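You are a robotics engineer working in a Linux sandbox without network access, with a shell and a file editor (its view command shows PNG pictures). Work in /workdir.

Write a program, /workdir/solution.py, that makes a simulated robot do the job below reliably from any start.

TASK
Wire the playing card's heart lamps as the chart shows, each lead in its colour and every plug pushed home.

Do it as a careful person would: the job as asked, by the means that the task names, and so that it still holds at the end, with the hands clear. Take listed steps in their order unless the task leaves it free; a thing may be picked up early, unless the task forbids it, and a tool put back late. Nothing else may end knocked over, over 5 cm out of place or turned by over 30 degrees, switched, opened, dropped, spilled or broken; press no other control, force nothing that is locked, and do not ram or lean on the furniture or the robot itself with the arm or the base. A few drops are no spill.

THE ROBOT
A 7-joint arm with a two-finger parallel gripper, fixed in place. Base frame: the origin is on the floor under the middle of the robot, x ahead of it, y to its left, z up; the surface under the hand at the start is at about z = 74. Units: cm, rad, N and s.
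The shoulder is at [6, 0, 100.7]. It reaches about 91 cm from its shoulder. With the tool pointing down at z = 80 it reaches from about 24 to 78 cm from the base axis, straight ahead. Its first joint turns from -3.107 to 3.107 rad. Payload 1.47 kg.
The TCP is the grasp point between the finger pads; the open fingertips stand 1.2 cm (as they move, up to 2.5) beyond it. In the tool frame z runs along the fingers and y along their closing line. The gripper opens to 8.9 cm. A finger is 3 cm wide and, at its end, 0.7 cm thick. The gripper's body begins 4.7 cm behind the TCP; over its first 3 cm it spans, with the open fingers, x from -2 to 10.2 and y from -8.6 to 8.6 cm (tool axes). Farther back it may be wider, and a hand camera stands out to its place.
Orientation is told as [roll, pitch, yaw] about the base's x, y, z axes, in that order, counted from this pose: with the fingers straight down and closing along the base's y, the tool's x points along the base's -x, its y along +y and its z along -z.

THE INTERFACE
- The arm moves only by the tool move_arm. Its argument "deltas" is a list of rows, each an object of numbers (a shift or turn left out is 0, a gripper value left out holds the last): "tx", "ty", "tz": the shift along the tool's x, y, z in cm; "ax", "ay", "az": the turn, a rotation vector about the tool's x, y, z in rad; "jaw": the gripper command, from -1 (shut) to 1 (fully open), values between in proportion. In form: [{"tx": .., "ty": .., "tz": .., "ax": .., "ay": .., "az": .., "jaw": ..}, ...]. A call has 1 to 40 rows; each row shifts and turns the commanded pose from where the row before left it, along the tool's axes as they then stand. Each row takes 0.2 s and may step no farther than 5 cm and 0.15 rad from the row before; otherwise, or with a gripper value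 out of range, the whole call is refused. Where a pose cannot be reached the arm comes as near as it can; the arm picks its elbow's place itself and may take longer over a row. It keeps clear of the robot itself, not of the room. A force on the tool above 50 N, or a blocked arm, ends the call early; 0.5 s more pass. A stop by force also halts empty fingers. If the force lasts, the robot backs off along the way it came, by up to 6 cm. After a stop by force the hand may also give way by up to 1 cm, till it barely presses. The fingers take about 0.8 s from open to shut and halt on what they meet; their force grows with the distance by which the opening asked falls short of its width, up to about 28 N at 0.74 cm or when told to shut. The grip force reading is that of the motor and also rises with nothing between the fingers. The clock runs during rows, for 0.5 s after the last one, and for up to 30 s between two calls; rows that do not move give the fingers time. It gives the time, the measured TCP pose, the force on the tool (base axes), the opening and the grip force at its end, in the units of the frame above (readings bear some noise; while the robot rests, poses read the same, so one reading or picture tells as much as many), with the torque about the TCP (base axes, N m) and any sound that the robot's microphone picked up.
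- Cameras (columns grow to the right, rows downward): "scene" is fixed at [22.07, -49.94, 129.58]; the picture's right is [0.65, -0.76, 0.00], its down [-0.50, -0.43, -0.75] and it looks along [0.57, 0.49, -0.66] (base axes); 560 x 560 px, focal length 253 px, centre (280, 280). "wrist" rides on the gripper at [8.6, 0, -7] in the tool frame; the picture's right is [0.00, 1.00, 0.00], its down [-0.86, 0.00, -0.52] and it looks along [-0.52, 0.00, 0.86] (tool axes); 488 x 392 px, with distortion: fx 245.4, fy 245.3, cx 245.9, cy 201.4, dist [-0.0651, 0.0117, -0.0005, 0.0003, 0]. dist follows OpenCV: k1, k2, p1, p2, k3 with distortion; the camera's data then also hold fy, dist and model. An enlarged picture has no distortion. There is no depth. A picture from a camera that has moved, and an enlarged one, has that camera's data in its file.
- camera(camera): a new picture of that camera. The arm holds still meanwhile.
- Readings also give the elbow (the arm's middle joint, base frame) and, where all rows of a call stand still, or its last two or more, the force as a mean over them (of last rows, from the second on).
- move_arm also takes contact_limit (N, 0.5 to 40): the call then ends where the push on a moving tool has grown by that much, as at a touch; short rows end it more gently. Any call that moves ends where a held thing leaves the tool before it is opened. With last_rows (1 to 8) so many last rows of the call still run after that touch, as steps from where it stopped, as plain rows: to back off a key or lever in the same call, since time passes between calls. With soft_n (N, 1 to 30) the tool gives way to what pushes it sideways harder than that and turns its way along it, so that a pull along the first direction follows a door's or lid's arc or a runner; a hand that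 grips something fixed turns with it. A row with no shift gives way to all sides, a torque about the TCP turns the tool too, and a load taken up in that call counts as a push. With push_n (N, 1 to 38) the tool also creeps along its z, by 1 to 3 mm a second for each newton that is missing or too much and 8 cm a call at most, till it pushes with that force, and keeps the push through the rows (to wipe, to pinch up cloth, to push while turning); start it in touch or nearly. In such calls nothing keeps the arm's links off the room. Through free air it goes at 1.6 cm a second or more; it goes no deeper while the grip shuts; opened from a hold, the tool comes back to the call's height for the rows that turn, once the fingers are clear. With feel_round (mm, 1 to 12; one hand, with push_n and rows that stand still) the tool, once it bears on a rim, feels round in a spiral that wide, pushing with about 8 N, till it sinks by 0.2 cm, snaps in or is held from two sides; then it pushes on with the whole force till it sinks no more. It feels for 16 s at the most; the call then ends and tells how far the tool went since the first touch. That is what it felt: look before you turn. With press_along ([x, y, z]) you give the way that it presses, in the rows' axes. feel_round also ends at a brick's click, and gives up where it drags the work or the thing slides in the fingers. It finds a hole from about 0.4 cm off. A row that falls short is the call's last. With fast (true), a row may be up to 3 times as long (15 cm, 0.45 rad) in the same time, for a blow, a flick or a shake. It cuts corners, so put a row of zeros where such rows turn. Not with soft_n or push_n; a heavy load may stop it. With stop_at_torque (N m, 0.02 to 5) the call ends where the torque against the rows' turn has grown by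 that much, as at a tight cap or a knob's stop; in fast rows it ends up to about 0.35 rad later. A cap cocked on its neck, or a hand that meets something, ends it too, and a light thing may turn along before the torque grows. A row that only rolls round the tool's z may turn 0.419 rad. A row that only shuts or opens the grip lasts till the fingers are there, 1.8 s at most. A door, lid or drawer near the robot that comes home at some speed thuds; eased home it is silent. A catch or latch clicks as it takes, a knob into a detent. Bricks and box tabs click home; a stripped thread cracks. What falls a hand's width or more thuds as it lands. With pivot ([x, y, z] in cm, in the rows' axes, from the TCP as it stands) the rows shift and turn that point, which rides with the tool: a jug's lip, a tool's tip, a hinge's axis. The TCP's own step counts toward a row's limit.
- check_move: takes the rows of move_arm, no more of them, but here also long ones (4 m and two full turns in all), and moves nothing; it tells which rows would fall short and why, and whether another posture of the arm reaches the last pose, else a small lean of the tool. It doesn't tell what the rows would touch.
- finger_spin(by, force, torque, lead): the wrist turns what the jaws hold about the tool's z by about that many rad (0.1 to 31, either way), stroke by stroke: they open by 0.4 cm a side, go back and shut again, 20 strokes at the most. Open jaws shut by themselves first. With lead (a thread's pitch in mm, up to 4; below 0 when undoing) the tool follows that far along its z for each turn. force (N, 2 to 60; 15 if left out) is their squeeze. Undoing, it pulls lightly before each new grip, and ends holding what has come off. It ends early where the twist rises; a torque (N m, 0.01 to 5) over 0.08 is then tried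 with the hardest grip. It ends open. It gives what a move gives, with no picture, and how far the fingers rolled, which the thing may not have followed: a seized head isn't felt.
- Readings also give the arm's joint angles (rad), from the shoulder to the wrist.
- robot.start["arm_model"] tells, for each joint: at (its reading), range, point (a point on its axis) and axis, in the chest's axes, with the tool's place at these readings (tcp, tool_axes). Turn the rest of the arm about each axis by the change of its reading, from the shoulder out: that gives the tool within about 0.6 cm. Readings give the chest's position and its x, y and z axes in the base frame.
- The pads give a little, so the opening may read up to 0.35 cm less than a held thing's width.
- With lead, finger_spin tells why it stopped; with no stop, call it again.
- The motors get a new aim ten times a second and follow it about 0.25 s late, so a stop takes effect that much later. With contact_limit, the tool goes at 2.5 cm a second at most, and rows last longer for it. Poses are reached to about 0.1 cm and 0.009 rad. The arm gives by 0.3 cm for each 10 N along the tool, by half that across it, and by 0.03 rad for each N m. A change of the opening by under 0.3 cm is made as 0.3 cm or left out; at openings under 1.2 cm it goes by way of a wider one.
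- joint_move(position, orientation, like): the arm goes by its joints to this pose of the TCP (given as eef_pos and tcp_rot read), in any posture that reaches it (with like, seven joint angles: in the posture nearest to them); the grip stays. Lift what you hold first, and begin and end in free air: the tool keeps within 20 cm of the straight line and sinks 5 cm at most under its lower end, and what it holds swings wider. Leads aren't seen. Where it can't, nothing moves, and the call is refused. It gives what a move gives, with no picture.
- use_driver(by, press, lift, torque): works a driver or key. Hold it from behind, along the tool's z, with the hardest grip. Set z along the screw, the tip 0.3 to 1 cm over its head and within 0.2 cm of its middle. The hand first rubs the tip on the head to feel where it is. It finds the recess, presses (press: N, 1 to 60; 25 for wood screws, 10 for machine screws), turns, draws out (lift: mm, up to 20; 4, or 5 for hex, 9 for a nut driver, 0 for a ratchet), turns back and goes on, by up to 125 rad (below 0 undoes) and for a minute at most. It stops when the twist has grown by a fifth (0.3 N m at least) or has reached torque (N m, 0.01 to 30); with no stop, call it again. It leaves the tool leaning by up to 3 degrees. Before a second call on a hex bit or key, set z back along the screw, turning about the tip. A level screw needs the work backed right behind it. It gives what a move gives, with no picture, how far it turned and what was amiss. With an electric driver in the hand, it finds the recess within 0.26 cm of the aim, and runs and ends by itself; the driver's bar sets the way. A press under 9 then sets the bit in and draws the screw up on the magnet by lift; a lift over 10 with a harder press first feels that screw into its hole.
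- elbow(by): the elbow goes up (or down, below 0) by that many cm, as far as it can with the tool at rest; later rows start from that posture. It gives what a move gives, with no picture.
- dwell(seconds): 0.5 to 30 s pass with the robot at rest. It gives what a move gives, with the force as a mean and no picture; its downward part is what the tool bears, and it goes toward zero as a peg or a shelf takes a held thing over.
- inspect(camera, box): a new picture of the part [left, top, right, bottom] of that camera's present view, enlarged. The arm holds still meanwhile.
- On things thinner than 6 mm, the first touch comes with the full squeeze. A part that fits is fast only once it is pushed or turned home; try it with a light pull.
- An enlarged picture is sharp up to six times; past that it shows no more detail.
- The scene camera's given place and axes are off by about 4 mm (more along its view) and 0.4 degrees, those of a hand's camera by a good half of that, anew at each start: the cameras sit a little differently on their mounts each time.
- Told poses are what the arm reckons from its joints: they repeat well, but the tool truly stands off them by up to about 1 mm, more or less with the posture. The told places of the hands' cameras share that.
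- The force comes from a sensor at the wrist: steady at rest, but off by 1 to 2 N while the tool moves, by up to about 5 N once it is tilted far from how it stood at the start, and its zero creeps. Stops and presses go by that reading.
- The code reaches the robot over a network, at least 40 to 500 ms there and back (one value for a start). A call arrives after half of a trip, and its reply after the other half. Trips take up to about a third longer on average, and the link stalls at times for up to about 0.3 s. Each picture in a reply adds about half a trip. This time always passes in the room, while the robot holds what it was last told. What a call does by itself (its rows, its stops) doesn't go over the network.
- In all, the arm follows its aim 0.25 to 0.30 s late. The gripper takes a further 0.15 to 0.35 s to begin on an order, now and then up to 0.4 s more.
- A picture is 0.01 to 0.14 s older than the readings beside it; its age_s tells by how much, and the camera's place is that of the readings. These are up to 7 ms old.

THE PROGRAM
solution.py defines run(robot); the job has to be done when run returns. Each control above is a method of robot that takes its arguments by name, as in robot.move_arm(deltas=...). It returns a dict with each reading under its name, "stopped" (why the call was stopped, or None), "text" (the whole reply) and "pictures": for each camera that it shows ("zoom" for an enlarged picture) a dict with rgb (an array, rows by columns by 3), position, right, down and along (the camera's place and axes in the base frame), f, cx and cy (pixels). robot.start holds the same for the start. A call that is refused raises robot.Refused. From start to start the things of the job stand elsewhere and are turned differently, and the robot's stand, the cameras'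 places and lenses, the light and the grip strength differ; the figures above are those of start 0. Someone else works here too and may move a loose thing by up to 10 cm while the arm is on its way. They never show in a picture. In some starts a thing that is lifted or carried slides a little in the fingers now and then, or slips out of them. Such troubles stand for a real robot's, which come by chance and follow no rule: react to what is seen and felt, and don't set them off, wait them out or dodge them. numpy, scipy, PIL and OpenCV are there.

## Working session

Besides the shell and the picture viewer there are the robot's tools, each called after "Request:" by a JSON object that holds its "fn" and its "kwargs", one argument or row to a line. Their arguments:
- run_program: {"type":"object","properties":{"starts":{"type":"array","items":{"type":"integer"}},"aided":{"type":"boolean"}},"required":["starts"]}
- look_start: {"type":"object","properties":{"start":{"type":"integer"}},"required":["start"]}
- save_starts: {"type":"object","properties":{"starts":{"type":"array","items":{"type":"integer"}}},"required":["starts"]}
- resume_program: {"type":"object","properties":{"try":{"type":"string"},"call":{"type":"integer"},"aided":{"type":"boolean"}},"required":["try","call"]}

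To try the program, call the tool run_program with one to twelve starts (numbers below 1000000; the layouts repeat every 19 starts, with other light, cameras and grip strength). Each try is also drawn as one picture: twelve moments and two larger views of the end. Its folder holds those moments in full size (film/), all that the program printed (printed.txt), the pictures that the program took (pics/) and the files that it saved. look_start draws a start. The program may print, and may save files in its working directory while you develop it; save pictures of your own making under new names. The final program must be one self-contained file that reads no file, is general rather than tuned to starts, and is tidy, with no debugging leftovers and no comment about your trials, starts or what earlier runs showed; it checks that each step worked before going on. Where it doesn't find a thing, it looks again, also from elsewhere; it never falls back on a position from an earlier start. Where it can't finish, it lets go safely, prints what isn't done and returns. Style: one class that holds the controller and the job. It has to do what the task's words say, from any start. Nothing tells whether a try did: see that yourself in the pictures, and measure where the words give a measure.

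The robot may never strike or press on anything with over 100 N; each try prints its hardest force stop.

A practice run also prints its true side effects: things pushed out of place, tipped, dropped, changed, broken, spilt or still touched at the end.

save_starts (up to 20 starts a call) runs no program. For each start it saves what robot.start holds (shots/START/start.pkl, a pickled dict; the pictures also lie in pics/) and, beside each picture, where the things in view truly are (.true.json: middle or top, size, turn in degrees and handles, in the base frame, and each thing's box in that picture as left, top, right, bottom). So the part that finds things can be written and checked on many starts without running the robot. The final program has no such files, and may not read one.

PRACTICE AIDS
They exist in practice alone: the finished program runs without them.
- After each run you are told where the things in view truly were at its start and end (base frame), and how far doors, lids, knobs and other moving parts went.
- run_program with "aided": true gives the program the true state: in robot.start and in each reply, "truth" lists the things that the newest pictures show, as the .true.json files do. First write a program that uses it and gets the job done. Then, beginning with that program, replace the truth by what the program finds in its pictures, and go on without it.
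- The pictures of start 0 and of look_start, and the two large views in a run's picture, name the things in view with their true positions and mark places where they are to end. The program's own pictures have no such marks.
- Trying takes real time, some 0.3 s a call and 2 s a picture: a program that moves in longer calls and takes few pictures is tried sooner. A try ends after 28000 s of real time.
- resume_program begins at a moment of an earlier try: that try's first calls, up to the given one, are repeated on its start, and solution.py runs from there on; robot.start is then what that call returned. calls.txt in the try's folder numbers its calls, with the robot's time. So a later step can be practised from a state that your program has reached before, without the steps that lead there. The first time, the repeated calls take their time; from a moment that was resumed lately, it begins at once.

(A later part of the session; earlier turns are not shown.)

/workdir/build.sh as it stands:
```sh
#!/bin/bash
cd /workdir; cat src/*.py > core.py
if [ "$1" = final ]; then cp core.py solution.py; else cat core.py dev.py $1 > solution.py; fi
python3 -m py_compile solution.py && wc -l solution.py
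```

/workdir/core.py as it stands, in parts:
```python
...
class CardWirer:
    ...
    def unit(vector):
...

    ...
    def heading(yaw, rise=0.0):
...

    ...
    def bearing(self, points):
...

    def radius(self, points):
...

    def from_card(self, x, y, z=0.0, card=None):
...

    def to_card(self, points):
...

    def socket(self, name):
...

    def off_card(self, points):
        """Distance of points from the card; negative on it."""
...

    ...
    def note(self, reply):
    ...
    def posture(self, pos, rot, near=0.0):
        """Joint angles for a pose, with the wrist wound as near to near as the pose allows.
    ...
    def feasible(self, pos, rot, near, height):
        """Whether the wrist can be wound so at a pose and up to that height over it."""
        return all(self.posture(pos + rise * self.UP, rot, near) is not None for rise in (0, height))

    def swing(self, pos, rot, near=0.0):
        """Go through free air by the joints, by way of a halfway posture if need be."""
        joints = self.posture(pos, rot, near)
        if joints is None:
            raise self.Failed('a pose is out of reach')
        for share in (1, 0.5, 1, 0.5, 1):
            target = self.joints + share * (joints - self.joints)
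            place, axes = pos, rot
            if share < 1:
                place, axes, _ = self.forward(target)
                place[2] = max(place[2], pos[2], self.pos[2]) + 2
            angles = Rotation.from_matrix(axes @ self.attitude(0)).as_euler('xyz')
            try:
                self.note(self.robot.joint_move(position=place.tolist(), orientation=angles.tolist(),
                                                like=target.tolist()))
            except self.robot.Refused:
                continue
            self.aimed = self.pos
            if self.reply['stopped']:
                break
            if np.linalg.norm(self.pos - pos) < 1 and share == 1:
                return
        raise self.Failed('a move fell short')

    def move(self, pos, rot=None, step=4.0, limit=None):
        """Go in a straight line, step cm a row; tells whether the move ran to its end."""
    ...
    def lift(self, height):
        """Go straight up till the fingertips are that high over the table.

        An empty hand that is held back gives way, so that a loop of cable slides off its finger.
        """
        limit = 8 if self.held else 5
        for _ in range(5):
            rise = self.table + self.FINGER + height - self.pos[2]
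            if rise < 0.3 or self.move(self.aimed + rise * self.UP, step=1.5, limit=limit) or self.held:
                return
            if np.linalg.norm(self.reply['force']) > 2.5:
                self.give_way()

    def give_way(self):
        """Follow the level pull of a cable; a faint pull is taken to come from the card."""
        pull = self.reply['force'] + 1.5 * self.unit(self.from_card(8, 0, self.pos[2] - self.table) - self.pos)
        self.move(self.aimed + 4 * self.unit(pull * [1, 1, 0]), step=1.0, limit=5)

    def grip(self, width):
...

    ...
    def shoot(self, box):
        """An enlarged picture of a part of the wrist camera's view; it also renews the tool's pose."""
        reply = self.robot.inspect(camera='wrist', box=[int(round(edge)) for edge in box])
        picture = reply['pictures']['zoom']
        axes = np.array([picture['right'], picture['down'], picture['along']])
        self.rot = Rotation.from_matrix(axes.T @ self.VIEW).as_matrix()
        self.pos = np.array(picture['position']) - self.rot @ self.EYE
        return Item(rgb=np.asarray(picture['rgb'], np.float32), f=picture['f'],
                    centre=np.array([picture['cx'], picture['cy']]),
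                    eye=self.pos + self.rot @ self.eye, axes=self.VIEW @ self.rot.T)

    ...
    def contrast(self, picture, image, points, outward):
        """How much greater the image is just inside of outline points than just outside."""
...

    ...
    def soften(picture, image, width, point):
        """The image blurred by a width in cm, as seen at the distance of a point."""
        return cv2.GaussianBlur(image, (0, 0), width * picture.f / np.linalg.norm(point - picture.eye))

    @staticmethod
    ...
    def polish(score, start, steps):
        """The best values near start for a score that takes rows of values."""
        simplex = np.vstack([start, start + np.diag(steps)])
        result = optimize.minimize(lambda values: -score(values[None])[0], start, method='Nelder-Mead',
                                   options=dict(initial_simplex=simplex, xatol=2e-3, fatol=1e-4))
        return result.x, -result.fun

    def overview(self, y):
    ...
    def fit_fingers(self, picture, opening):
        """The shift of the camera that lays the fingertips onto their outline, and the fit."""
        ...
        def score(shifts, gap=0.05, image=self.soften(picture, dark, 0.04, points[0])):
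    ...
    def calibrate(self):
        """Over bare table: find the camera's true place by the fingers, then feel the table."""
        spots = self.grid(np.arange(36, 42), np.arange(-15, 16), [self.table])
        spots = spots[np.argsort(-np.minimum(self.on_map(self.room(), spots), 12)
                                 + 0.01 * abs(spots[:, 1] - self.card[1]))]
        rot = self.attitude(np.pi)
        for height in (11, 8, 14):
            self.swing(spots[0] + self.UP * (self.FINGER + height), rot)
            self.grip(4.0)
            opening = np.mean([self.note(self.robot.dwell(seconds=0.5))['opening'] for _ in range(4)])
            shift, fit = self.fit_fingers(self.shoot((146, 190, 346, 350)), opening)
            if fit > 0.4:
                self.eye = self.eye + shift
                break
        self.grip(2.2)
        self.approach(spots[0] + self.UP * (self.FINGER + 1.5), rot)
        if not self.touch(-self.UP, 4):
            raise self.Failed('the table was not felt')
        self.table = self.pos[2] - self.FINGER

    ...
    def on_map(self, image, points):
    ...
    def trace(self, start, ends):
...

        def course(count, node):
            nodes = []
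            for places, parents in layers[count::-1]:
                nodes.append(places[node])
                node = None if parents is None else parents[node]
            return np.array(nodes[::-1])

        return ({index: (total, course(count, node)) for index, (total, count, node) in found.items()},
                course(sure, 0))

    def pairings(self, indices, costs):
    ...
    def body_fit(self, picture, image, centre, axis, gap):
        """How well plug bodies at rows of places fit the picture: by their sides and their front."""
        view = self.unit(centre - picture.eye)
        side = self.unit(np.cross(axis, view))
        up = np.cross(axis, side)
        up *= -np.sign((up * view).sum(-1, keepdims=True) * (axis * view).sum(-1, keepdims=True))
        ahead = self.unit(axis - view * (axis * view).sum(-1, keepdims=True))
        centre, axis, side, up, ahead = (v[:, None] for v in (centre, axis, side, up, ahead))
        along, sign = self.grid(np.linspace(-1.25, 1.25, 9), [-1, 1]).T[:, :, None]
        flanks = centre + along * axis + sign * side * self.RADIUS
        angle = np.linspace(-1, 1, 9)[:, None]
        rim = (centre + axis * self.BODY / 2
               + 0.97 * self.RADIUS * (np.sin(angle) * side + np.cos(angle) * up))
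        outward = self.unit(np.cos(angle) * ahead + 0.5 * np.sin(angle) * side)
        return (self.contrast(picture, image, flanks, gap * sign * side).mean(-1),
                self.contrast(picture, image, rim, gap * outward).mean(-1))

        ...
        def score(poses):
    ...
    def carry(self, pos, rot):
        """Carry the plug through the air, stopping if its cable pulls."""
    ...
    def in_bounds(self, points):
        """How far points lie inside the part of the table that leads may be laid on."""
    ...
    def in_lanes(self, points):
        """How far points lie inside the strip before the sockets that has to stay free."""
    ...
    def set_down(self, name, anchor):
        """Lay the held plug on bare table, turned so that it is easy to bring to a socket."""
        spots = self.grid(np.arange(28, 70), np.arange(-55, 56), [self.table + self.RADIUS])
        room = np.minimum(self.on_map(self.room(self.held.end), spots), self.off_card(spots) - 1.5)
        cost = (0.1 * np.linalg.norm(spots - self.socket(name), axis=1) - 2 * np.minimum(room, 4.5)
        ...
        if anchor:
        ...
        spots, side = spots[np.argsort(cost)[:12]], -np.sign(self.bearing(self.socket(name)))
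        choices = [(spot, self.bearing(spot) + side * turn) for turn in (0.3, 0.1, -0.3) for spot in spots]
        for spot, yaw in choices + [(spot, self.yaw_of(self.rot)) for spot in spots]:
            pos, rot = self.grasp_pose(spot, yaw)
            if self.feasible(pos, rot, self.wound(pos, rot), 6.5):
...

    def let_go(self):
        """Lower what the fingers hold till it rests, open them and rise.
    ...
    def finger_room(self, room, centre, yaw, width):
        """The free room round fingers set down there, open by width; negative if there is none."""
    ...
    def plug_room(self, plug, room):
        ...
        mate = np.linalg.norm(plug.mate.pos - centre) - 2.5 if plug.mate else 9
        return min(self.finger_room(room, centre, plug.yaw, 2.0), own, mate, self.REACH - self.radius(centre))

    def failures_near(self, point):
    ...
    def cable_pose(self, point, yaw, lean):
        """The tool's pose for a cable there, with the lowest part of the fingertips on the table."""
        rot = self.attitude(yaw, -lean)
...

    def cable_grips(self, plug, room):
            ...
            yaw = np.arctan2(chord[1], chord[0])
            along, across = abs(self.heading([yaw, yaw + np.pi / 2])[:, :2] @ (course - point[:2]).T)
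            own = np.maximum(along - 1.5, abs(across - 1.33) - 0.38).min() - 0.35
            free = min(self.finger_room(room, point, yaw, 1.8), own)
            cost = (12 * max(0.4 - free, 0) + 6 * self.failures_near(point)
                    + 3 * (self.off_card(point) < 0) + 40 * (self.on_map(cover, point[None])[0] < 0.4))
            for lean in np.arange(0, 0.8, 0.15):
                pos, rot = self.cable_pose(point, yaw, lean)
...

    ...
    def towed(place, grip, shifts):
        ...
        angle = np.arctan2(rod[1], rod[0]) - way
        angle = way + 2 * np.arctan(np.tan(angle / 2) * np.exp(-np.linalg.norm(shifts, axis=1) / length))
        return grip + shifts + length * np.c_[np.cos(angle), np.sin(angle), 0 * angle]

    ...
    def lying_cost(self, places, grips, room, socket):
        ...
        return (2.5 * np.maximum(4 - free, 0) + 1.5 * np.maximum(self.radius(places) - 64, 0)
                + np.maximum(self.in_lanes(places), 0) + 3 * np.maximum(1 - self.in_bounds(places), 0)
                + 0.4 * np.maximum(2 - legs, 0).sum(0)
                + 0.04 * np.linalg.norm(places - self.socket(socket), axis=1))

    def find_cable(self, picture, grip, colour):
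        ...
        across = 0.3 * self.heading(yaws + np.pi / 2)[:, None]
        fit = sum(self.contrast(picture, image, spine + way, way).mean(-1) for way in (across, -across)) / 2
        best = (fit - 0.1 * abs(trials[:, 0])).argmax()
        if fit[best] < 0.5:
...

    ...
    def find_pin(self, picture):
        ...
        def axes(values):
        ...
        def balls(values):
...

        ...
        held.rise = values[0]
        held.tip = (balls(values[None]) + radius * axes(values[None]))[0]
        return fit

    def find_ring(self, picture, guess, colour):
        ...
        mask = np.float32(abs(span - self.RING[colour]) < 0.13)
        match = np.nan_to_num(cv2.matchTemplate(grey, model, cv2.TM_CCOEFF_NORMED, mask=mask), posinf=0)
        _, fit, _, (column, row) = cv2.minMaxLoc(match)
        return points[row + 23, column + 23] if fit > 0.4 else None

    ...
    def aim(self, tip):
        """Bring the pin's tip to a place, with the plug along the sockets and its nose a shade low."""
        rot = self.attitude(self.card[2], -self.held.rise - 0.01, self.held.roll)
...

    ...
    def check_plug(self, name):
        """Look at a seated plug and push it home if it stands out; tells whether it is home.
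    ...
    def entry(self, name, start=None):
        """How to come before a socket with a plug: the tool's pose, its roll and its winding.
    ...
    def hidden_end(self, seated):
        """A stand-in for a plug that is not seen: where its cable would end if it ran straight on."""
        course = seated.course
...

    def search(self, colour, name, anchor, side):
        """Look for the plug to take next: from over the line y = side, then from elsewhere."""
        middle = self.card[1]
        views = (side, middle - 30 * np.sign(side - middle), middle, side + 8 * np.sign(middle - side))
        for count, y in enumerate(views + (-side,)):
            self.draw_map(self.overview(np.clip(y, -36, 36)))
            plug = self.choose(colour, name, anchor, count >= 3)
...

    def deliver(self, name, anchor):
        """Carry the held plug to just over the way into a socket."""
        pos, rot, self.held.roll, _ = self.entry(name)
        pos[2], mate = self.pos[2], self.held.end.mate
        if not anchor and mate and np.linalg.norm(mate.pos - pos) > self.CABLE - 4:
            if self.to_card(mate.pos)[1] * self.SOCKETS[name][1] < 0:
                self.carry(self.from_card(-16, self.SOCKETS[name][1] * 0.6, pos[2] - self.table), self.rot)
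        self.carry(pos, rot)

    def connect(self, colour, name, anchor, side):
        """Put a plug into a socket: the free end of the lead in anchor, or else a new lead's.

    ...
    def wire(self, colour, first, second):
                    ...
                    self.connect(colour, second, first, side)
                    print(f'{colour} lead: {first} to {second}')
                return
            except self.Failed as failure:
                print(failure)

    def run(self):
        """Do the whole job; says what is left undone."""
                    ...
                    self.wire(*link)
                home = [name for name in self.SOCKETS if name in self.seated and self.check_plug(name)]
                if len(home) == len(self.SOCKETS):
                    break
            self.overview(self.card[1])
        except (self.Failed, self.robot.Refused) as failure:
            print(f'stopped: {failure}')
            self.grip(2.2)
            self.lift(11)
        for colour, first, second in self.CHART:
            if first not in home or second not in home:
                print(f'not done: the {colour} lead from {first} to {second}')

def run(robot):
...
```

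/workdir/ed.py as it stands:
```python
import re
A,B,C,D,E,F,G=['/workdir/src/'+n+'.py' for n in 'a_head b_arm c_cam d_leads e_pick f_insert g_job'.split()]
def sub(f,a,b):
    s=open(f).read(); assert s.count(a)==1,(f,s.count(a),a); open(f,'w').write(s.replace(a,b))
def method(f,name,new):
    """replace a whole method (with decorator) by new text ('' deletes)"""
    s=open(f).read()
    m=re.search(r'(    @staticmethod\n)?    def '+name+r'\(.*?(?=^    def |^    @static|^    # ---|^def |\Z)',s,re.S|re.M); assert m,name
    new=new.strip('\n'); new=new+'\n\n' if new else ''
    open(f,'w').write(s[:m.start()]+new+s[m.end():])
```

```bash
cd /workdir && cat > t40.py <<'EOF'
from ed import *
sub(B,"""        return all(self.posture(pos + rise * self.UP, rot, near) is not None for rise in (0, height))
""","""        return all(self.posture(pos + rise * self.UP, rot, near) is not None
                   for rise in (0, height))
""")
sub(B,"""                self.note(self.robot.joint_move(position=place.tolist(), orientation=angles.tolist(),
                                                like=target.tolist()))
""","""                self.note(self.robot.joint_move(position=place.tolist(), like=target.tolist(),
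                                                orientation=angles.tolist()))
""")
sub(B,"""            if rise < 0.3 or self.move(self.aimed + rise * self.UP, step=1.5, limit=limit) or self.held:
                return
""","""            if rise < 0.3:
                return
            if self.move(self.aimed + rise * self.UP, step=1.5, limit=limit) or self.held:
                return
""")
sub(B,"""        pull = self.reply['force'] + 1.5 * self.unit(self.from_card(8, 0, self.pos[2] - self.table) - self.pos)
        self.move(self.aimed + 4 * self.unit(pull * [1, 1, 0]), step=1.0, limit=5)
""","""        if self.card is not None:
            middle = self.from_card(8, 0, self.pos[2] - self.table)
            pull = self.reply['force'] + 1.5 * self.unit(middle - self.pos)
            self.move(self.aimed + 4 * self.unit(pull * [1, 1, 0]), step=1.0, limit=5)
""")
sub(C,"An enlarged picture of a part of the wrist camera's view; it also renews the tool's pose.","An enlarged part of the wrist camera's view; it also renews the tool's pose.")
sub(C,"""        return cv2.GaussianBlur(image, (0, 0), width * picture.f / np.linalg.norm(point - picture.eye))
""","""        pixels = width * picture.f / np.linalg.norm(point - picture.eye)
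        return cv2.GaussianBlur(image, (0, 0), pixels)
""")
sub(C,"""        simplex = np.vstack([start, start + np.diag(steps)])
        result = optimize.minimize(lambda values: -score(values[None])[0], start, method='Nelder-Mead',
                                   options=dict(initial_simplex=simplex, xatol=2e-3, fatol=1e-4))
""","""        simplex = np.vstack([start, start + np.diag(steps)])
        result = optimize.minimize(lambda values: -score(values[None])[0], start,
                                   method='Nelder-Mead',
                                   options=dict(initial_simplex=simplex, xatol=2e-3, fatol=1e-4))
""")
sub(C,"""            opening = np.mean([self.note(self.robot.dwell(seconds=0.5))['opening'] for _ in range(4)])
            shift, fit = self.fit_fingers(self.shoot((146, 190, 346, 350)), opening)
""","""            openings = [self.note(self.robot.dwell(seconds=0.5))['opening'] for _ in range(4)]
            shift, fit = self.fit_fingers(self.shoot((146, 190, 346, 350)), np.mean(openings))
""")
sub(D,"""        return ({index: (total, course(count, node)) for index, (total, count, node) in found.items()},
                course(sure, 0))
""","""        met = {index: (total, course(count, node)) for index, (total, count, node) in found.items()}
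        return met, course(sure, 0)
""")
sub(E,"How well plug bodies at rows of places fit the picture: by their sides and their front.","How well plug bodies at rows of places fit the picture: by sides and by front.")
sub(E,"""        choices = [(spot, self.bearing(spot) + side * turn) for turn in (0.3, 0.1, -0.3) for spot in spots]
""","""        choices = [(spot, self.bearing(spot) + side * turn)
                   for turn in (0.3, 0.1, -0.3) for spot in spots]
""")
sub(E,"""        return min(self.finger_room(room, centre, plug.yaw, 2.0), own, mate, self.REACH - self.radius(centre))
""","""        reach = self.REACH - self.radius(centre)
        return min(self.finger_room(room, centre, plug.yaw, 2.0), own, mate, reach)
""")
sub(E,"The tool's pose for a cable there, with the lowest part of the fingertips on the table.","The tool's pose for a cable there, with the fingertips' lowest part on the table.")
sub(E,"""            along, across = abs(self.heading([yaw, yaw + np.pi / 2])[:, :2] @ (course - point[:2]).T)
""","""            ways = self.heading([yaw, yaw + np.pi / 2])[:, :2]
            along, across = abs(ways @ (course - point[:2]).T)
""")
sub(E,"""            cost = (12 * max(0.4 - free, 0) + 6 * self.failures_near(point)
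                    + 3 * (self.off_card(point) < 0) + 40 * (self.on_map(cover, point[None])[0] < 0.4))
""","""            hidden = self.on_map(cover, point[None])[0] < 0.4
            cost = (12 * max(0.4 - free, 0) + 6 * self.failures_near(point)
                    + 3 * (self.off_card(point) < 0) + 40 * hidden)
""")
sub(E,"""        angle = way + 2 * np.arctan(np.tan(angle / 2) * np.exp(-np.linalg.norm(shifts, axis=1) / length))
""","""        decay = np.exp(-np.linalg.norm(shifts, axis=1) / length)
        angle = way + 2 * np.arctan(np.tan(angle / 2) * decay)
""")
sub(E,"""                + np.maximum(self.in_lanes(places), 0) + 3 * np.maximum(1 - self.in_bounds(places), 0)
                + 0.4 * np.maximum(2 - legs, 0).sum(0)
""","""                + np.maximum(self.in_lanes(places), 0) + 0.4 * np.maximum(2 - legs, 0).sum(0)
                + 3 * np.maximum(1 - self.in_bounds(places), 0)
""")
sub(E,"""        fit = sum(self.contrast(picture, image, spine + way, way).mean(-1) for way in (across, -across)) / 2
""","""        fit = np.mean([self.contrast(picture, image, spine + way, way).mean(-1)
                       for way in (across, -across)], 0)
""")
sub(F,"""        match = np.nan_to_num(cv2.matchTemplate(grey, model, cv2.TM_CCOEFF_NORMED, mask=mask), posinf=0)
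        _, fit, _, (column, row) = cv2.minMaxLoc(match)
""","""        match = cv2.matchTemplate(grey, model, cv2.TM_CCOEFF_NORMED, mask=mask)
        _, fit, _, (column, row) = cv2.minMaxLoc(np.nan_to_num(match, posinf=0))
""")
sub(F,"Bring the pin's tip to a place, with the plug along the sockets and its nose a shade low.","Bring the pin's tip to a place, the plug along the sockets and its nose a shade low.")
sub(F,"""        held.tip = (balls(values[None]) + radius * axes(values[None]))[0]
        return fit
""","""        held.tip = (balls(values[None]) + radius * axes(values[None]))[0]
""")
sub(G,"A stand-in for a plug that is not seen: where its cable would end if it ran straight on.","A stand-in for an unseen plug: where its cable would end if it ran straight on.")
sub(G,"""        middle = self.card[1]
        views = (side, middle - 30 * np.sign(side - middle), middle, side + 8 * np.sign(middle - side))
        for count, y in enumerate(views + (-side,)):
""","""        middle = self.card[1]
        inward = np.sign(middle - side)
        for count, y in enumerate((side, middle + 30 * inward, middle, side + 8 * inward, -side)):
""")
sub(G,'''        """Carry the held plug to just over the way into a socket."""
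        pos, rot, self.held.roll, _ = self.entry(name)
        pos[2], mate = self.pos[2], self.held.end.mate
        if not anchor and mate and np.linalg.norm(mate.pos - pos) > self.CABLE - 4:
            if self.to_card(mate.pos)[1] * self.SOCKETS[name][1] < 0:
                self.carry(self.from_card(-16, self.SOCKETS[name][1] * 0.6, pos[2] - self.table), self.rot)
''','''        """Carry the held plug to just over the way into a socket.

        A lead that trails from the card's other side is led round the front of the modules.
        """
        pos, rot, self.held.roll, _ = self.entry(name)
        pos[2], mate, y = self.pos[2], self.held.end.mate, self.SOCKETS[name][1]
        trails = not anchor and mate and np.linalg.norm(mate.pos - pos) > self.CABLE - 4
        if trails and self.to_card(mate.pos)[1] * y < 0:
            self.carry(self.from_card(-16, 0.6 * y, pos[2] - self.table), self.rot)
''')
sub(G,"""                home = [name for name in self.SOCKETS if name in self.seated and self.check_plug(name)]
""","""                home = [name for name in self.SOCKETS
                        if name in self.seated and self.check_plug(name)]
""")
sub(G,"""            print(f'stopped: {failure}')
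            self.grip(2.2)
            self.lift(11)
""","""            print(f'stopped: {failure}')
            if self.held:
                self.let_go()
            self.grip(2.2)
            self.lift(11)
""")
s=open(G).read()
s=s.replace("{second}')\n\ndef run(robot):","{second}')\n\n\ndef run(robot):")
if not s.endswith('\n'): s+='\n'
open(G,'w').write(s)
EOF
python3 t40.py && ./build.sh && awk 'length>100 {print FILENAME":"FNR":"$0}' src/*.py; tail -n 12 core.py
```

```text
1454 solution.py
            print(f'stopped: {failure}')
            if self.held:
                self.let_go()
            self.grip(2.2)
            self.lift(11)
        for colour, first, second in self.CHART:
            if first not in home or second not in home:
                print(f'not done: the {colour} lead from {first} to {second}')


def run(robot):
    CardWirer(robot).run()
```

Request:
{"fn": "run_program", "kwargs": {
  "starts": [29,30,31,32,33,34,35,36,37,38],
  "aided": false
}}

```text
start 29: the program ran to its end; ended at 1246 s after 715 calls; force stops 0; side effects: none; picture: runs/028_start29/film.png
truly, at the start (base frame, cm): red lead middle [71.9, 29.3, 74.3]; blue lead middle [57.2, -31.7, 74.2]; blue plug middle [69.6, -30.4, 74.6], turned -102.0 degrees; blue plug middle [68.7, -34.7, 74.6], turned -102.0 degrees; green lead middle [71.6, -37.5, 74.2]; green lead middle [63.0, -53.2, 74.2]; green plug middle [73.2, -46.3, 74.6], turned -66.0 degrees; green plug middle [75.0, -50.4, 74.6], turned -66.0 degrees; green lead middle [49.2, 16.2, 74.2]; green plug middle [60.3, 20.4, 74.6], turned -72.0 degrees; green plug middle [61.7, 16.2, 74.6], turned -72.0 degrees; green lead middle [68.8, 36.9, 74.4]; green plug middle [80.2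, 42.1, 74.6], turned -77.0 degrees; green plug middle [80.9, 37.8, 74.6], turned -78.0 degrees
truly, at the end (base frame, cm): red lead middle [55.3, 2.3, 76.6]; red plug middle [70.5, -3.4, 76.0], turned -90.0 degrees; red plug middle [55.0, -2.8, 76.0], turned -90.0 degrees; blue lead middle [56.3, -14.8, 76.6]; blue plug middle [55.2, -11.7, 76.0], turned -90.0 degrees; blue plug middle [70.7, -7.0, 76.0], turned -90.0 degrees; green lead middle [54.2, -26.0, 75.6]; green plug middle [55.2, -19.7, 76.0], turned -90.0 degrees; green plug middle [70.7, -23.3, 76.0], turned -90.0 degrees; green lead middle [59.6, -15.3, 77.7]; green plug middle [70.7, -19.7, 76.0], turned -90.0 degrees; green plug middle [70.7, -10.6, 76.0], turned -90.0 degrees; green lead middle [47.6, -7.3, 75.4]; green plug middle [55.2, -23.3, 76.0], turned -90.0 degrees; green plug middle [55.2, 9.3, 76.0], turned 90.0 degrees; green lead middle [60.1, 4.4, 77.8]
2 OUT: the fingers landed on something; trying again
green lead: 2 OUT to 3 IN
green lead: 3 OUT to 4 IN
green lead: 2 IN to 1 OUT
red lead: battery to controller POWER
blue lead: button to controller BUTTON
green lead: 1 IN to controller OUT

start 30: the program ran to its end; ended at 1203 s after 661 calls; force stops 0; side effects: none; picture: runs/028_start30/film.png
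truly, at the start (base frame, cm): red lead middle [49.1, 33.8, 74.2]; red plug middle [61.0, 31.8, 74.6], turned -110.0 degrees; red plug middle [59.5, 27.7, 74.6], turned -110.0 degrees; blue lead middle [56.8, -31.5, 74.4]; blue plug middle [68.8, -30.9, 74.6], turned -102.0 degrees; blue plug middle [68.7, -35.7, 74.6], turned -97.0 degrees; green lead middle [67.3, -34.7, 74.2]; green plug middle [79.2, -38.0, 74.6], turned -115.0 degrees; green plug middle [77.3, -42.0, 74.6], turned -115.0 degrees; green lead middle [61.4, -47.7, 74.2]; green plug middle [73.5, -49.4, 74.6], turned -108.0 degrees; green plug middle [72.2, -53.6, 74.6], turned -108.0 degrees; green lead middle [66.5, 22.7, 74.3]; green plug middle [79.0, 21.3, 74.6], turned -120.0 degrees; green plug middle [76.8, 17.5, 74.6], turned -120.0 degrees; green lead middle [67.4, 26.8, 74.2]
truly, at the end (base frame, cm): red lead middle [54.7, 1.7, 76.1]; red plug middle [70.5, -3.4, 76.0], turned -91.0 degrees; red plug middle [54.9, -2.8, 75.9], turned -90.0 degrees; blue lead middle [54.9, -13.2, 76.0]; blue plug middle [55.2, -11.7, 76.0], turned -90.0 degrees; blue plug middle [70.7, -7.0, 76.0], turned -90.0 degrees; green lead middle [60.6, -18.4, 78.3]; green plug middle [70.7, -19.7, 76.0], turned -90.0 degrees; green plug middle [70.7, -10.6, 76.0], turned -90.0 degrees; green lead middle [53.7, -22.0, 78.8]; green plug middle [55.2, -19.7, 76.0], turned -90.0 degrees; green plug middle [70.7, -23.3, 76.0], turned -90.0 degrees; green lead middle [47.4, -7.4, 74.7]; green plug middle [55.2, 9.3, 76.0], turned -90.0 degrees; green plug middle [55.2, -23.3, 76.0], turned -91.0 degrees; green lead middle [54.8, 12.9, 75.5]
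green lead: 2 OUT to 3 IN
green lead: 3 OUT to 4 IN
green lead: 2 IN to 1 OUT
red lead: battery to controller POWER
blue lead: button to controller BUTTON
green lead: 1 IN to controller OUT

start 31: the program ran to its end; ended at 1327 s after 726 calls; force stops 0; side effects: none; picture: runs/028_start31/film.png
truly, at the start (base frame, cm): red lead middle [61.9, 24.7, 74.2]; red plug middle [73.8, 26.0, 74.6], turned -94.0 degrees; red plug middle [73.5, 21.6, 74.6], turned -94.0 degrees; blue lead middle [49.3, -38.3, 74.3]; blue plug middle [61.7, -37.9, 74.6], turned -99.0 degrees; blue plug middle [60.9, -42.3, 74.6], turned -97.0 degrees; green lead middle [64.0, -42.7, 74.2]; green plug middle [75.7, -39.0, 74.6], turned -83.0 degrees; green plug middle [76.3, -43.4, 74.6], turned -83.0 degrees; green lead middle [60.4, -50.5, 74.2]; green plug middle [72.6, -48.7, 74.6], turned -92.0 degrees; green plug middle [72.5, -53.1, 74.6], turned -92.0 degrees; green lead middle [48.2, 11.2, 74.2]; green plug middle [59.8, 15.3, 74.6], turned -81.0 degrees; green plug middle [60.5, 10.9, 74.6], turned -81.0 degrees; green lead middle [61.4, 33.0, 74.2]
truly, at the end (base frame, cm): red lead middle [55.5, -2.4, 76.4]; red plug middle [70.5, -8.4, 76.0], turned -90.0 degrees; red plug middle [55.0, -7.8, 75.9], turned -90.0 degrees; blue lead middle [55.2, -18.4, 75.9]; blue plug middle [55.2, -16.7, 76.0], turned -90.0 degrees; blue plug middle [70.7, -12.0, 76.0], turned -90.0 degrees; green lead middle [59.4, -21.6, 76.9]; green plug middle [70.7, -24.7, 76.0], turned -90.0 degrees; green plug middle [70.7, -15.6, 76.0], turned -89.0 degrees; green lead middle [57.8, -24.1, 77.8]; green plug middle [55.2, -24.6, 76.0], turned -91.0 degrees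; green plug middle [70.7, -28.3, 76.0], turned -90.0 degrees; green lead middle [47.6, -12.5, 75.1]; green plug middle [55.2, -28.3, 76.0], turned -90.0 degrees; green plug middle [55.2, 4.3, 76.0], turned 91.0 degrees; green lead middle [54.8, 7.8, 75.6]
2 OUT: the fingers landed on something; trying again
green lead: 2 OUT to 3 IN
green lead: 3 OUT to 4 IN
green lead: 2 IN to 1 OUT
red lead: battery to controller POWER
blue lead: button to controller BUTTON
green lead: 1 IN to controller OUT

start 32: the program ran to its end; ended at 1277 s after 653 calls; force stops 0; side effects: none; picture: runs/028_start32/film.png
truly, at the start (base frame, cm): red lead middle [53.8, 27.2, 74.3]; red plug middle [65.4, 31.1, 74.6], turned -79.0 degrees; red plug middle [65.4, 27.8, 74.6], turned -83.0 degrees; blue lead middle [71.5, -32.2, 74.2]; blue plug middle [84.0, -31.5, 74.6], turned -106.0 degrees; blue plug middle [82.9, -35.7, 74.6], turned -106.0 degrees; green lead middle [53.2, -45.3, 74.2]; green plug middle [64.6, -40.7, 74.6], turned -78.0 degrees; green plug middle [65.5, -45.0, 74.6], turned -78.0 degrees; green lead middle [50.8, -53.3, 74.2]; green plug middle [62.4, -49.2, 74.6], turned -81.0 degrees; green plug middle [63.1, -53.5, 74.6], turned -81.0 degrees; green lead middle [61.2, 23.8, 74.2]; green plug middle [73.3, 25.6, 74.6], turned -89.0 degrees; green plug middle [73.2, 21.3, 74.6], turned -91.0 degrees; green lead middle [71.5, 32.8, 74.2]
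truly, at the end (base frame, cm): red lead middle [55.7, 2.7, 76.5]; red plug middle [70.5, -3.4, 76.0], turned -89.0 degrees; red plug middle [55.0, -2.8, 76.0], turned -90.0 degrees; blue lead middle [53.1, -9.9, 76.4]; blue plug middle [70.7, -7.0, 76.0], turned 90.0 degrees; blue plug middle [55.2, -11.7, 76.0], turned -90.0 degrees; green lead middle [54.8, -26.8, 75.6]; green plug middle [55.2, -19.7, 76.0], turned -90.0 degrees; green plug middle [70.7, -23.3, 76.0], turned -89.0 degrees; green lead middle [59.6, -15.2, 77.0]; green plug middle [70.7, -19.7, 76.0], turned -90.0 degrees; green plug middle [70.7, -10.6, 76.0], turned -90.0 degrees; green lead middle [47.4, -6.9, 74.7]; green plug middle [55.2, 9.3, 76.0], turned -90.0 degrees; green plug middle [55.2, -23.3, 76.0], turned -90.0 degrees; green lead middle [56.2, 14.2, 75.1]
green lead: 2 OUT to 3 IN
green lead: 3 OUT to 4 IN
green lead: 2 IN to 1 OUT
red lead: battery to controller POWER
blue lead: button to controller BUTTON
green lead: 1 IN to controller OUT

start 33: the program ran to its end; ended at 1211 s after 658 calls; force stops 0; side effects: none; picture: runs/028_start33/film.png
truly, at the start (base frame, cm): red lead middle [69.2, 38.0, 74.2]; red plug middle [81.3, 37.8, 74.6], turned -101.0 degrees; red plug middle [80.4, 33.7, 74.6], turned -108.0 degrees; blue lead middle [57.4, -26.9, 74.2]; blue plug middle [69.7, -26.4, 74.6], turned -98.0 degrees; blue plug middle [69.1, -30.8, 74.6], turned -98.0 degrees; green lead middle [69.9, -35.9, 74.2]; green plug middle [81.8, -39.1, 74.6], turned -120.0 degrees; green plug middle [79.6, -42.9, 74.6], turned -120.0 degrees; green lead middle [49.5, -37.4, 74.2]; green plug middle [60.3, -43.3, 74.6], turned -129.0 degrees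; green plug middle [57.6, -46.7, 74.6], turned -129.0 degrees; green lead middle [68.2, 34.0, 74.3]; green plug middle [79.2, 28.5, 74.6], turned -128.0 degrees; green plug middle [76.5, 25.1, 74.6], turned -127.0 degrees; green lead middle [61.8, 39.0, 74.4]
truly, at the end (base frame, cm): red lead middle [55.3, 7.4, 76.5]; red plug middle [70.5, 1.6, 76.0], turned -90.0 degrees; red plug middle [55.0, 2.2, 76.0], turned -90.0 degrees; blue lead middle [54.9, -8.0, 79.0]; blue plug middle [55.2, -6.7, 76.0], turned -90.0 degrees; blue plug middle [70.7, -2.0, 76.0], turned -90.0 degrees; green lead middle [60.6, -11.2, 78.5]; green plug middle [70.7, -14.7, 76.0], turned -90.0 degrees; green plug middle [70.7, -5.6, 76.0], turned -89.0 degrees; green lead middle [53.9, -14.6, 78.7]; green plug middle [55.2, -14.7, 76.0], turned -90.0 degrees; green plug middle [70.7, -18.3, 76.0], turned -90.0 degrees; green lead middle [47.2, -2.1, 74.7]; green plug middle [55.2, 14.3, 76.0], turned -90.0 degrees; green plug middle [55.2, -18.3, 76.0], turned -90.0 degrees; green lead middle [54.7, 17.7, 75.6]
green lead: 2 OUT to 3 IN
green lead: 3 OUT to 4 IN
green lead: 2 IN to 1 OUT
red lead: battery to controller POWER
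blue lead: button to controller BUTTON
green lead: 1 IN to controller OUT

start 34: the program ran to its end; ended at 1383 s after 742 calls; force stops 0; side effects: none; picture: runs/028_start34/film.png
truly, at the start (base frame, cm): red lead middle [50.0, 32.0, 74.2]; red plug middle [62.0, 31.4, 74.6], turned -102.0 degrees; red plug middle [61.0, 27.1, 74.6], turned -103.0 degrees; blue lead middle [69.0, -44.5, 74.2]; blue plug middle [77.9, -36.0, 74.6], turned -57.0 degrees; blue plug middle [80.3, -39.7, 74.6], turned -57.0 degrees; green lead middle [56.7, -32.8, 74.2]; green plug middle [68.8, -30.2, 74.6], turned -88.0 degrees; green plug middle [68.9, -34.6, 74.6], turned -88.0 degrees; green lead middle [48.3, -55.9, 74.2]; green plug middle [59.4, -50.5, 74.6], turned -74.0 degrees; green plug middle [60.6, -54.7, 74.6], turned -74.0 degrees; green lead middle [67.4, 29.7, 74.2]; green plug middle [79.2, 26.1, 74.6], turned -117.0 degrees; green plug middle [77.1, 22.1, 74.6], turned -117.0 degrees; green lead middle [70.1, 40.4, 74.2]
truly, at the end (base frame, cm): red lead middle [54.6, 1.6, 76.3]; red plug middle [70.5, -3.4, 76.0], turned -90.0 degrees; red plug middle [55.0, -2.8, 76.0], turned -90.0 degrees; blue lead middle [55.1, -13.5, 76.3]; blue plug middle [55.2, -11.7, 76.0], turned -90.0 degrees; blue plug middle [70.7, -7.0, 76.0], turned -90.0 degrees; green lead middle [54.8, -26.7, 75.6]; green plug middle [55.2, -19.7, 76.0], turned -90.0 degrees; green plug middle [70.7, -23.3, 76.0], turned -90.0 degrees; green lead middle [59.6, -15.2, 77.4]; green plug middle [70.7, -19.7, 76.0], turned -90.0 degrees; green plug middle [70.7, -10.6, 76.0], turned -90.0 degrees; green lead middle [48.9, -7.4, 74.8]; green plug middle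 [55.2, -23.3, 76.0], turned -90.0 degrees; green plug middle [55.2, 9.3, 76.0], turned -89.0 degrees; green lead middle [53.0, 9.4, 75.6]
green lead: 2 OUT to 3 IN
green lead: 3 OUT to 4 IN
green lead: 2 IN to 1 OUT
red lead: battery to controller POWER
blue lead: button to controller BUTTON
green lead: 1 IN to controller OUT

start 35: the program ran to its end; ended at 1168 s after 613 calls; force stops 0; side effects: none; picture: runs/028_start35/film.png
truly, at the start (base frame, cm): red lead middle [49.1, 30.1, 74.2]; red plug middle [60.9, 32.6, 74.6], turned -88.0 degrees; red plug middle [61.1, 28.2, 74.6], turned -88.0 degrees; blue lead middle [70.0, -41.7, 74.2]; blue plug middle [80.0, -34.6, 74.6], turned -65.0 degrees; blue plug middle [81.9, -38.6, 74.6], turned -65.0 degrees; green lead middle [51.5, -38.5, 74.2]; green plug middle [63.1, -34.4, 74.6], turned -81.0 degrees; green plug middle [63.9, -38.7, 74.6], turned -81.0 degrees; green lead middle [54.5, -57.7, 74.2]; green lead middle [53.1, 20.7, 74.2]; green plug middle [65.3, 19.0, 74.6], turned -108.0 degrees; green plug middle [63.9, 14.9, 74.6], turned -107.0 degrees; green lead middle [63.6, 45.3, 74.2]; green plug middle [75.6, 42.5, 74.6], turned -113.0 degrees; green plug middle [73.9, 38.5, 74.6], turned -113.0 degrees
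truly, at the end (base frame, cm): red lead middle [55.5, 2.5, 76.5]; red plug middle [70.5, -3.4, 76.0], turned -90.0 degrees; red plug middle [55.0, -2.8, 76.0], turned -90.0 degrees; blue lead middle [55.1, -13.5, 76.3]; blue plug middle [55.2, -11.7, 76.0], turned -90.0 degrees; blue plug middle [70.7, -7.0, 76.0], turned -90.0 degrees; green lead middle [54.8, -26.7, 75.6]; green plug middle [55.2, -19.7, 76.0], turned -90.0 degrees; green plug middle [70.7, -23.3, 76.0], turned -90.0 degrees; green lead middle [59.6, -15.1, 77.4]; green plug middle [70.7, -19.7, 76.0], turned -90.0 degrees; green plug middle [70.7, -10.6, 76.0], turned -90.0 degrees; green lead middle [47.3, -7.0, 74.7]; green plug middle [55.2, 9.3, 76.0], turned -90.0 degrees; green plug middle [55.2, -23.3, 76.0], turned -90.0 degrees; green lead middle [54.7, 12.7, 75.6]
green lead: 2 OUT to 3 IN
green lead: 3 OUT to 4 IN
green lead: 2 IN to 1 OUT
red lead: battery to controller POWER
blue lead: button to controller BUTTON
green lead: 1 IN to controller OUT

start 36: the program ran to its end; ended at 1393 s after 682 calls; force stops 0; side effects: none; picture: runs/028_start36/film.png
truly, at the start (base frame, cm): red lead middle [59.9, 26.4, 74.2]; blue lead middle [51.2, -29.4, 74.2]; blue plug middle [63.8, -30.0, 74.6], turned -122.0 degrees; blue plug middle [61.5, -33.7, 74.6], turned -122.0 degrees; green lead middle [67.1, -32.0, 74.5]; green plug middle [79.6, -32.4, 74.6], turned -128.0 degrees; green plug middle [76.9, -35.8, 74.6], turned -129.0 degrees; green lead middle [51.1, -49.1, 74.2]; green plug middle [63.3, -50.1, 74.6], turned -105.0 degrees; green plug middle [62.2, -54.3, 74.6], turned -105.0 degrees; green lead middle [59.4, 21.5, 74.3]; green plug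 middle [71.6, 18.7, 74.6], turned -107.0 degrees; green plug middle [70.1, 16.3, 74.6], turned -108.0 degrees; green lead middle [71.3, 38.3, 74.2]
truly, at the end (base frame, cm): red lead middle [55.9, 2.9, 76.4]; red plug middle [70.4, -3.4, 75.9], turned -91.0 degrees; red plug middle [54.9, -2.8, 75.9], turned -90.0 degrees; blue lead middle [56.4, -14.5, 76.6]; blue plug middle [55.2, -11.7, 76.0], turned -90.0 degrees; blue plug middle [70.7, -6.9, 76.0], turned -91.0 degrees; green lead middle [62.0, -16.2, 78.9]; green plug middle [70.7, -10.6, 76.0], turned -90.0 degrees; green plug middle [70.7, -19.7, 76.0], turned -90.0 degrees; green lead middle [59.1, -18.2, 78.4]; green plug middle [55.2, -19.7, 76.0], turned -90.0 degrees; green plug middle [70.7, -23.3, 76.0], turned -90.0 degrees; green lead middle [47.3, -6.8, 74.6]; green plug middle [55.2, 9.3, 76.0], turned -90.0 degrees; green plug middle [55.2, -23.3, 76.0], turned -90.0 degrees; green lead middle [54.9, 12.9, 75.5]
green lead: 2 OUT to 3 IN
green lead: 3 OUT to 4 IN
green lead: 2 IN to 1 OUT
red lead: battery to controller POWER
blue lead: button to controller BUTTON
1 IN: the fingers landed on something; trying again
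green lead: 1 IN to controller OUT

start 37: the program ran to its end; ended at 1297 s after 655 calls; force stops 0; side effects: none; picture: runs/028_start37/film.png
truly, at the start (base frame, cm): red lead middle [51.7, 35.0, 74.5]; red plug middle [62.1, 41.3, 74.6], turned -68.0 degrees; red plug middle [63.4, 37.4, 74.6], turned -68.0 degrees; blue lead middle [48.6, -24.2, 74.2]; blue plug middle [60.1, -19.8, 74.6], turned -79.0 degrees; blue plug middle [60.9, -24.1, 74.6], turned -79.0 degrees; green lead middle [67.4, -36.8, 74.2]; green plug middle [77.9, -31.1, 74.6], turned -64.0 degrees; green plug middle [79.8, -35.0, 74.6], turned -64.0 degrees; green lead middle [54.7, -50.9, 74.2]; green plug middle [64.2, -43.1, 74.6], turned -61.0 degrees; green plug middle [66.4, -46.9, 74.6], turned -61.0 degrees; green lead middle [53.8, 32.9, 74.3]; green plug middle [66.2, 32.1, 74.6], turned -105.0 degrees; green plug middle [64.9, 28.0, 74.6], turned -103.0 degrees; green lead middle [72.3, 37.9, 74.2]
truly, at the end (base frame, cm): red lead middle [54.6, 11.6, 76.3]; red plug middle [70.5, 6.6, 76.0], turned -90.0 degrees; red plug middle [55.0, 7.2, 76.0], turned -90.0 degrees; blue lead middle [56.3, -5.3, 76.8]; blue plug middle [55.2, -1.7, 76.0], turned -90.0 degrees; blue plug middle [70.7, 3.0, 76.0], turned -90.0 degrees; green lead middle [53.3, -11.8, 77.8]; green plug middle [55.2, -9.7, 76.0], turned -90.0 degrees; green plug middle [70.7, -13.3, 76.0], turned -90.0 degrees; green lead middle [61.4, -9.2, 77.7]; green plug middle [70.7, -9.7, 76.0], turned -90.0 degrees; green plug middle [70.7, -0.6, 76.0], turned -90.0 degrees; green lead middle [47.3, 2.7, 74.7]; green plug middle [55.2, 19.3, 76.0], turned -90.0 degrees; green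 plug middle [55.2, -13.3, 76.0], turned -90.0 degrees; green lead middle [58.3, 23.0, 76.1]
green lead: 2 OUT to 3 IN
green lead: 3 OUT to 4 IN
green lead: 2 IN to 1 OUT
red lead: battery to controller POWER
blue lead: button to controller BUTTON
green lead: 1 IN to controller OUT

start 38: the program ran to its end; ended at 1440 s after 703 calls; force stops 0; side effects: none; picture: runs/028_start38/film.png
truly, at the start (base frame, cm): red lead middle [64.6, 31.9, 74.2]; red plug middle [76.5, 29.9, 74.6], turned -110.0 degrees; red plug middle [75.0, 25.8, 74.6], turned -110.0 degrees; blue lead middle [69.3, -31.5, 74.5]; blue plug middle [80.9, -35.0, 74.6], turned -119.0 degrees; blue plug middle [78.8, -38.9, 74.6], turned -119.0 degrees; green lead middle [50.8, -34.2, 74.3]; green plug middle [63.2, -33.7, 74.6], turned -102.0 degrees; green plug middle [62.4, -38.2, 74.6], turned -98.0 degrees; green lead middle [63.2, -39.9, 74.2]; green plug middle [74.1, -45.5, 74.6], turned -127.0 degrees; green plug middle [71.5, -49.0, 74.6], turned -127.0 degrees; green lead middle [52.3, 17.4, 74.2]; green plug middle [64.0, 19.6, 74.6], turned -82.0 degrees; green plug middle [64.7, 15.2, 74.6], turned -82.0 degrees; green lead middle [66.5, 42.3, 74.2]
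truly, at the end (base frame, cm): red lead middle [55.4, 2.5, 76.5]; red plug middle [70.5, -3.4, 76.0], turned -90.0 degrees; red plug middle [55.0, -2.8, 76.0], turned -90.0 degrees; blue lead middle [54.6, -13.2, 76.1]; blue plug middle [55.2, -11.7, 76.0], turned -90.0 degrees; blue plug middle [70.7, -7.0, 76.0], turned -90.0 degrees; green lead middle [54.6, -26.4, 75.6]; green plug middle [55.2, -19.7, 76.0], turned -90.0 degrees; green plug middle [70.7, -23.3, 76.0], turned -90.0 degrees; green lead middle [59.8, -14.6, 77.5]; green plug middle [70.7, -19.7, 76.0], turned -90.0 degrees; green plug middle [70.7, -10.6, 76.0], turned -90.0 degrees; green lead middle [47.3, -6.9, 74.7]; green plug middle [55.2, 9.3, 76.0], turned -90.0 degrees; green plug middle [55.2, -23.3, 76.0], turned -91.0 degrees; green lead middle [54.8, 12.9, 75.6]
green lead: 2 OUT to 3 IN
green lead: 3 OUT to 4 IN
green lead: 2 IN to 1 OUT
red lead: battery to controller POWER
blue lead: button to controller BUTTON
green lead: 1 IN to controller OUT
```

```bash
cd /workdir && cat fin.py && python3 fin.py 028 3 29 30 31 32 33 34
```

```text
# fin.py run cols starts... : the last survey of each try
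from off import *
import re
run=sys.argv[1]; ims=[]
for s in map(int,sys.argv[3:]):
    S=shots(run,s); 
    idx=[i for i in range(len(S)-3) if S[i]['eye'][2]>112 and all(np.linalg.norm(S[i+k]['eye']-S[i]['eye'])<1 for k in range(4)) and abs(S[i]['axes']-S[i+1]['axes']).max()<1e-3 and abs(S[i+2]['axes']-S[i+1]['axes']).max()>.1]
    n=idx[-1]; w=state(S[n],s); pics=[getpic(S[k]) for k in range(n,n+4)]; w.draw_map(pics)
    im=show(w,[],pics); H,W=im.shape[:2]; top=H-int((82-20)*10); c=int(W-(w.card[1]-w.map.corner[1])*10)
    im=np.pad(im,((0,0),(300,300),(0,0)))[top:top+460,c:c+600]
    ims.append(label(np.ascontiguousarray(im),s))
sheet(ims,int(sys.argv[2]),0.8)
```

View /workdir/tmp/m.png

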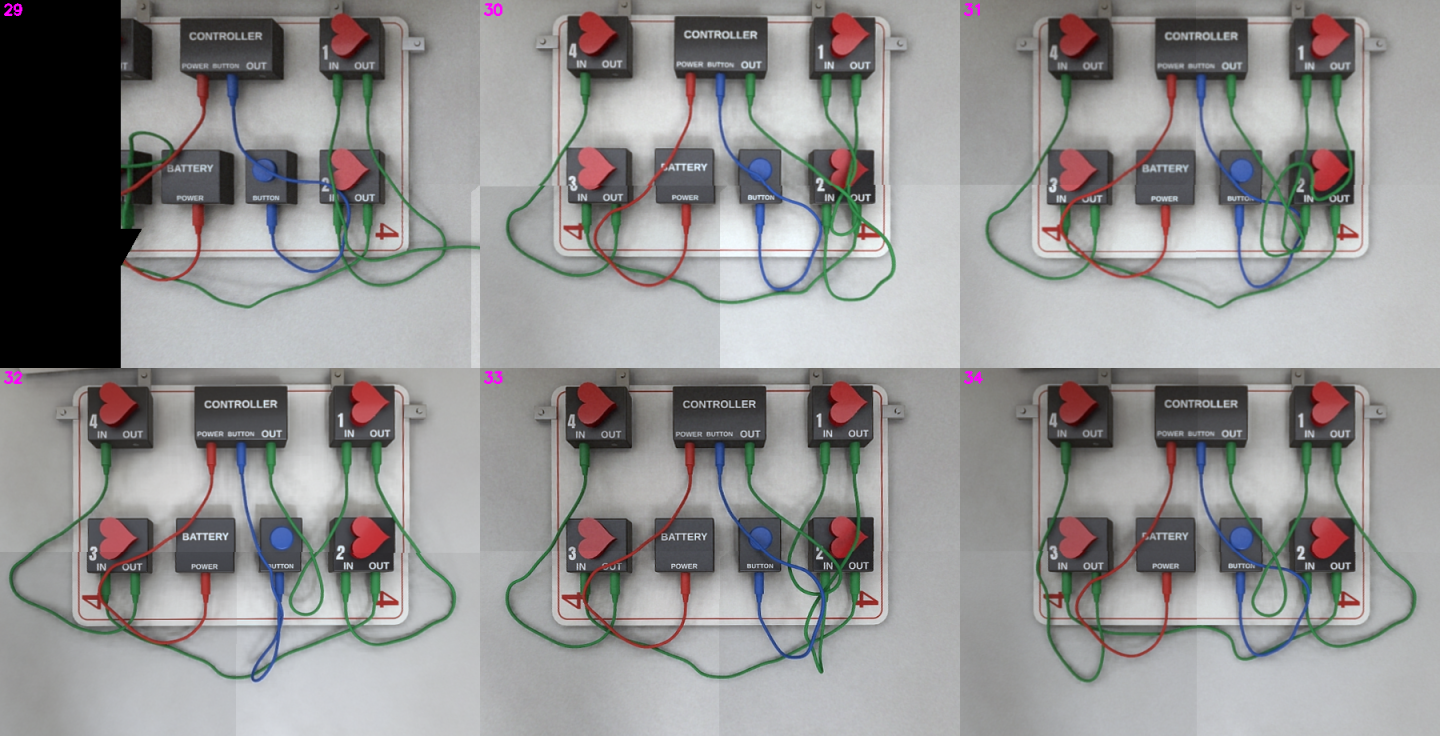

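```bash
cd /workdir && python3 fin.py 028 2 35 36 37 38; ls runs/028_start29 runs/028_start29/film; python3 ph.py 028 | tail -n 15; python3 t30.py 028 | tail -n 20
```

```text
runs/028_start29:
calls.txt
film
film.png
log.txt
pics
printed.txt
shots.pkl
solution.py

runs/028_start29/film:
00_0s.png
01_38s.png
02_76s.png
03_131s.png
04_199s.png
05_281s.png
06_444s.png
07_613s.png
08_802s.png
09_945s.png
10_1107s.png
11_1246s.png
37 1043 controller BUTTON T p18S p18 1.40
37 1168 1 IN T p18S p18 1.43
37 1245 controller OUT T p18S p18 1.40
38 155 2 OUT T p18S p18 1.42
38 225 3 IN T p18S p18 1.43
38 353 3 OUT T p18S p18 1.46
38 432 4 IN T p18S p18 1.44
38 646 2 IN T p18S p18 1.45
38 724 1 OUT T p18S p18 1.44
38 853 battery T p18S p18 0.96
38 930 controller POWER T p18S p18 0.99
38 1102 button T p18S p18 1.44
38 1183 controller BUTTON T p18S p18 1.42
38 1304 1 IN T p18S p18 1.44
38 1384 controller OUT T p18S p18 1.46
028_start29 []
028_start30 []
028_start31 []
028_start32 []
028_start33 []
028_start34 []
028_start35 []
028_start36 ['1019:move F[-4.7, -0.2, 4.4] o2.21']
028_start37 []
028_start38 []
```

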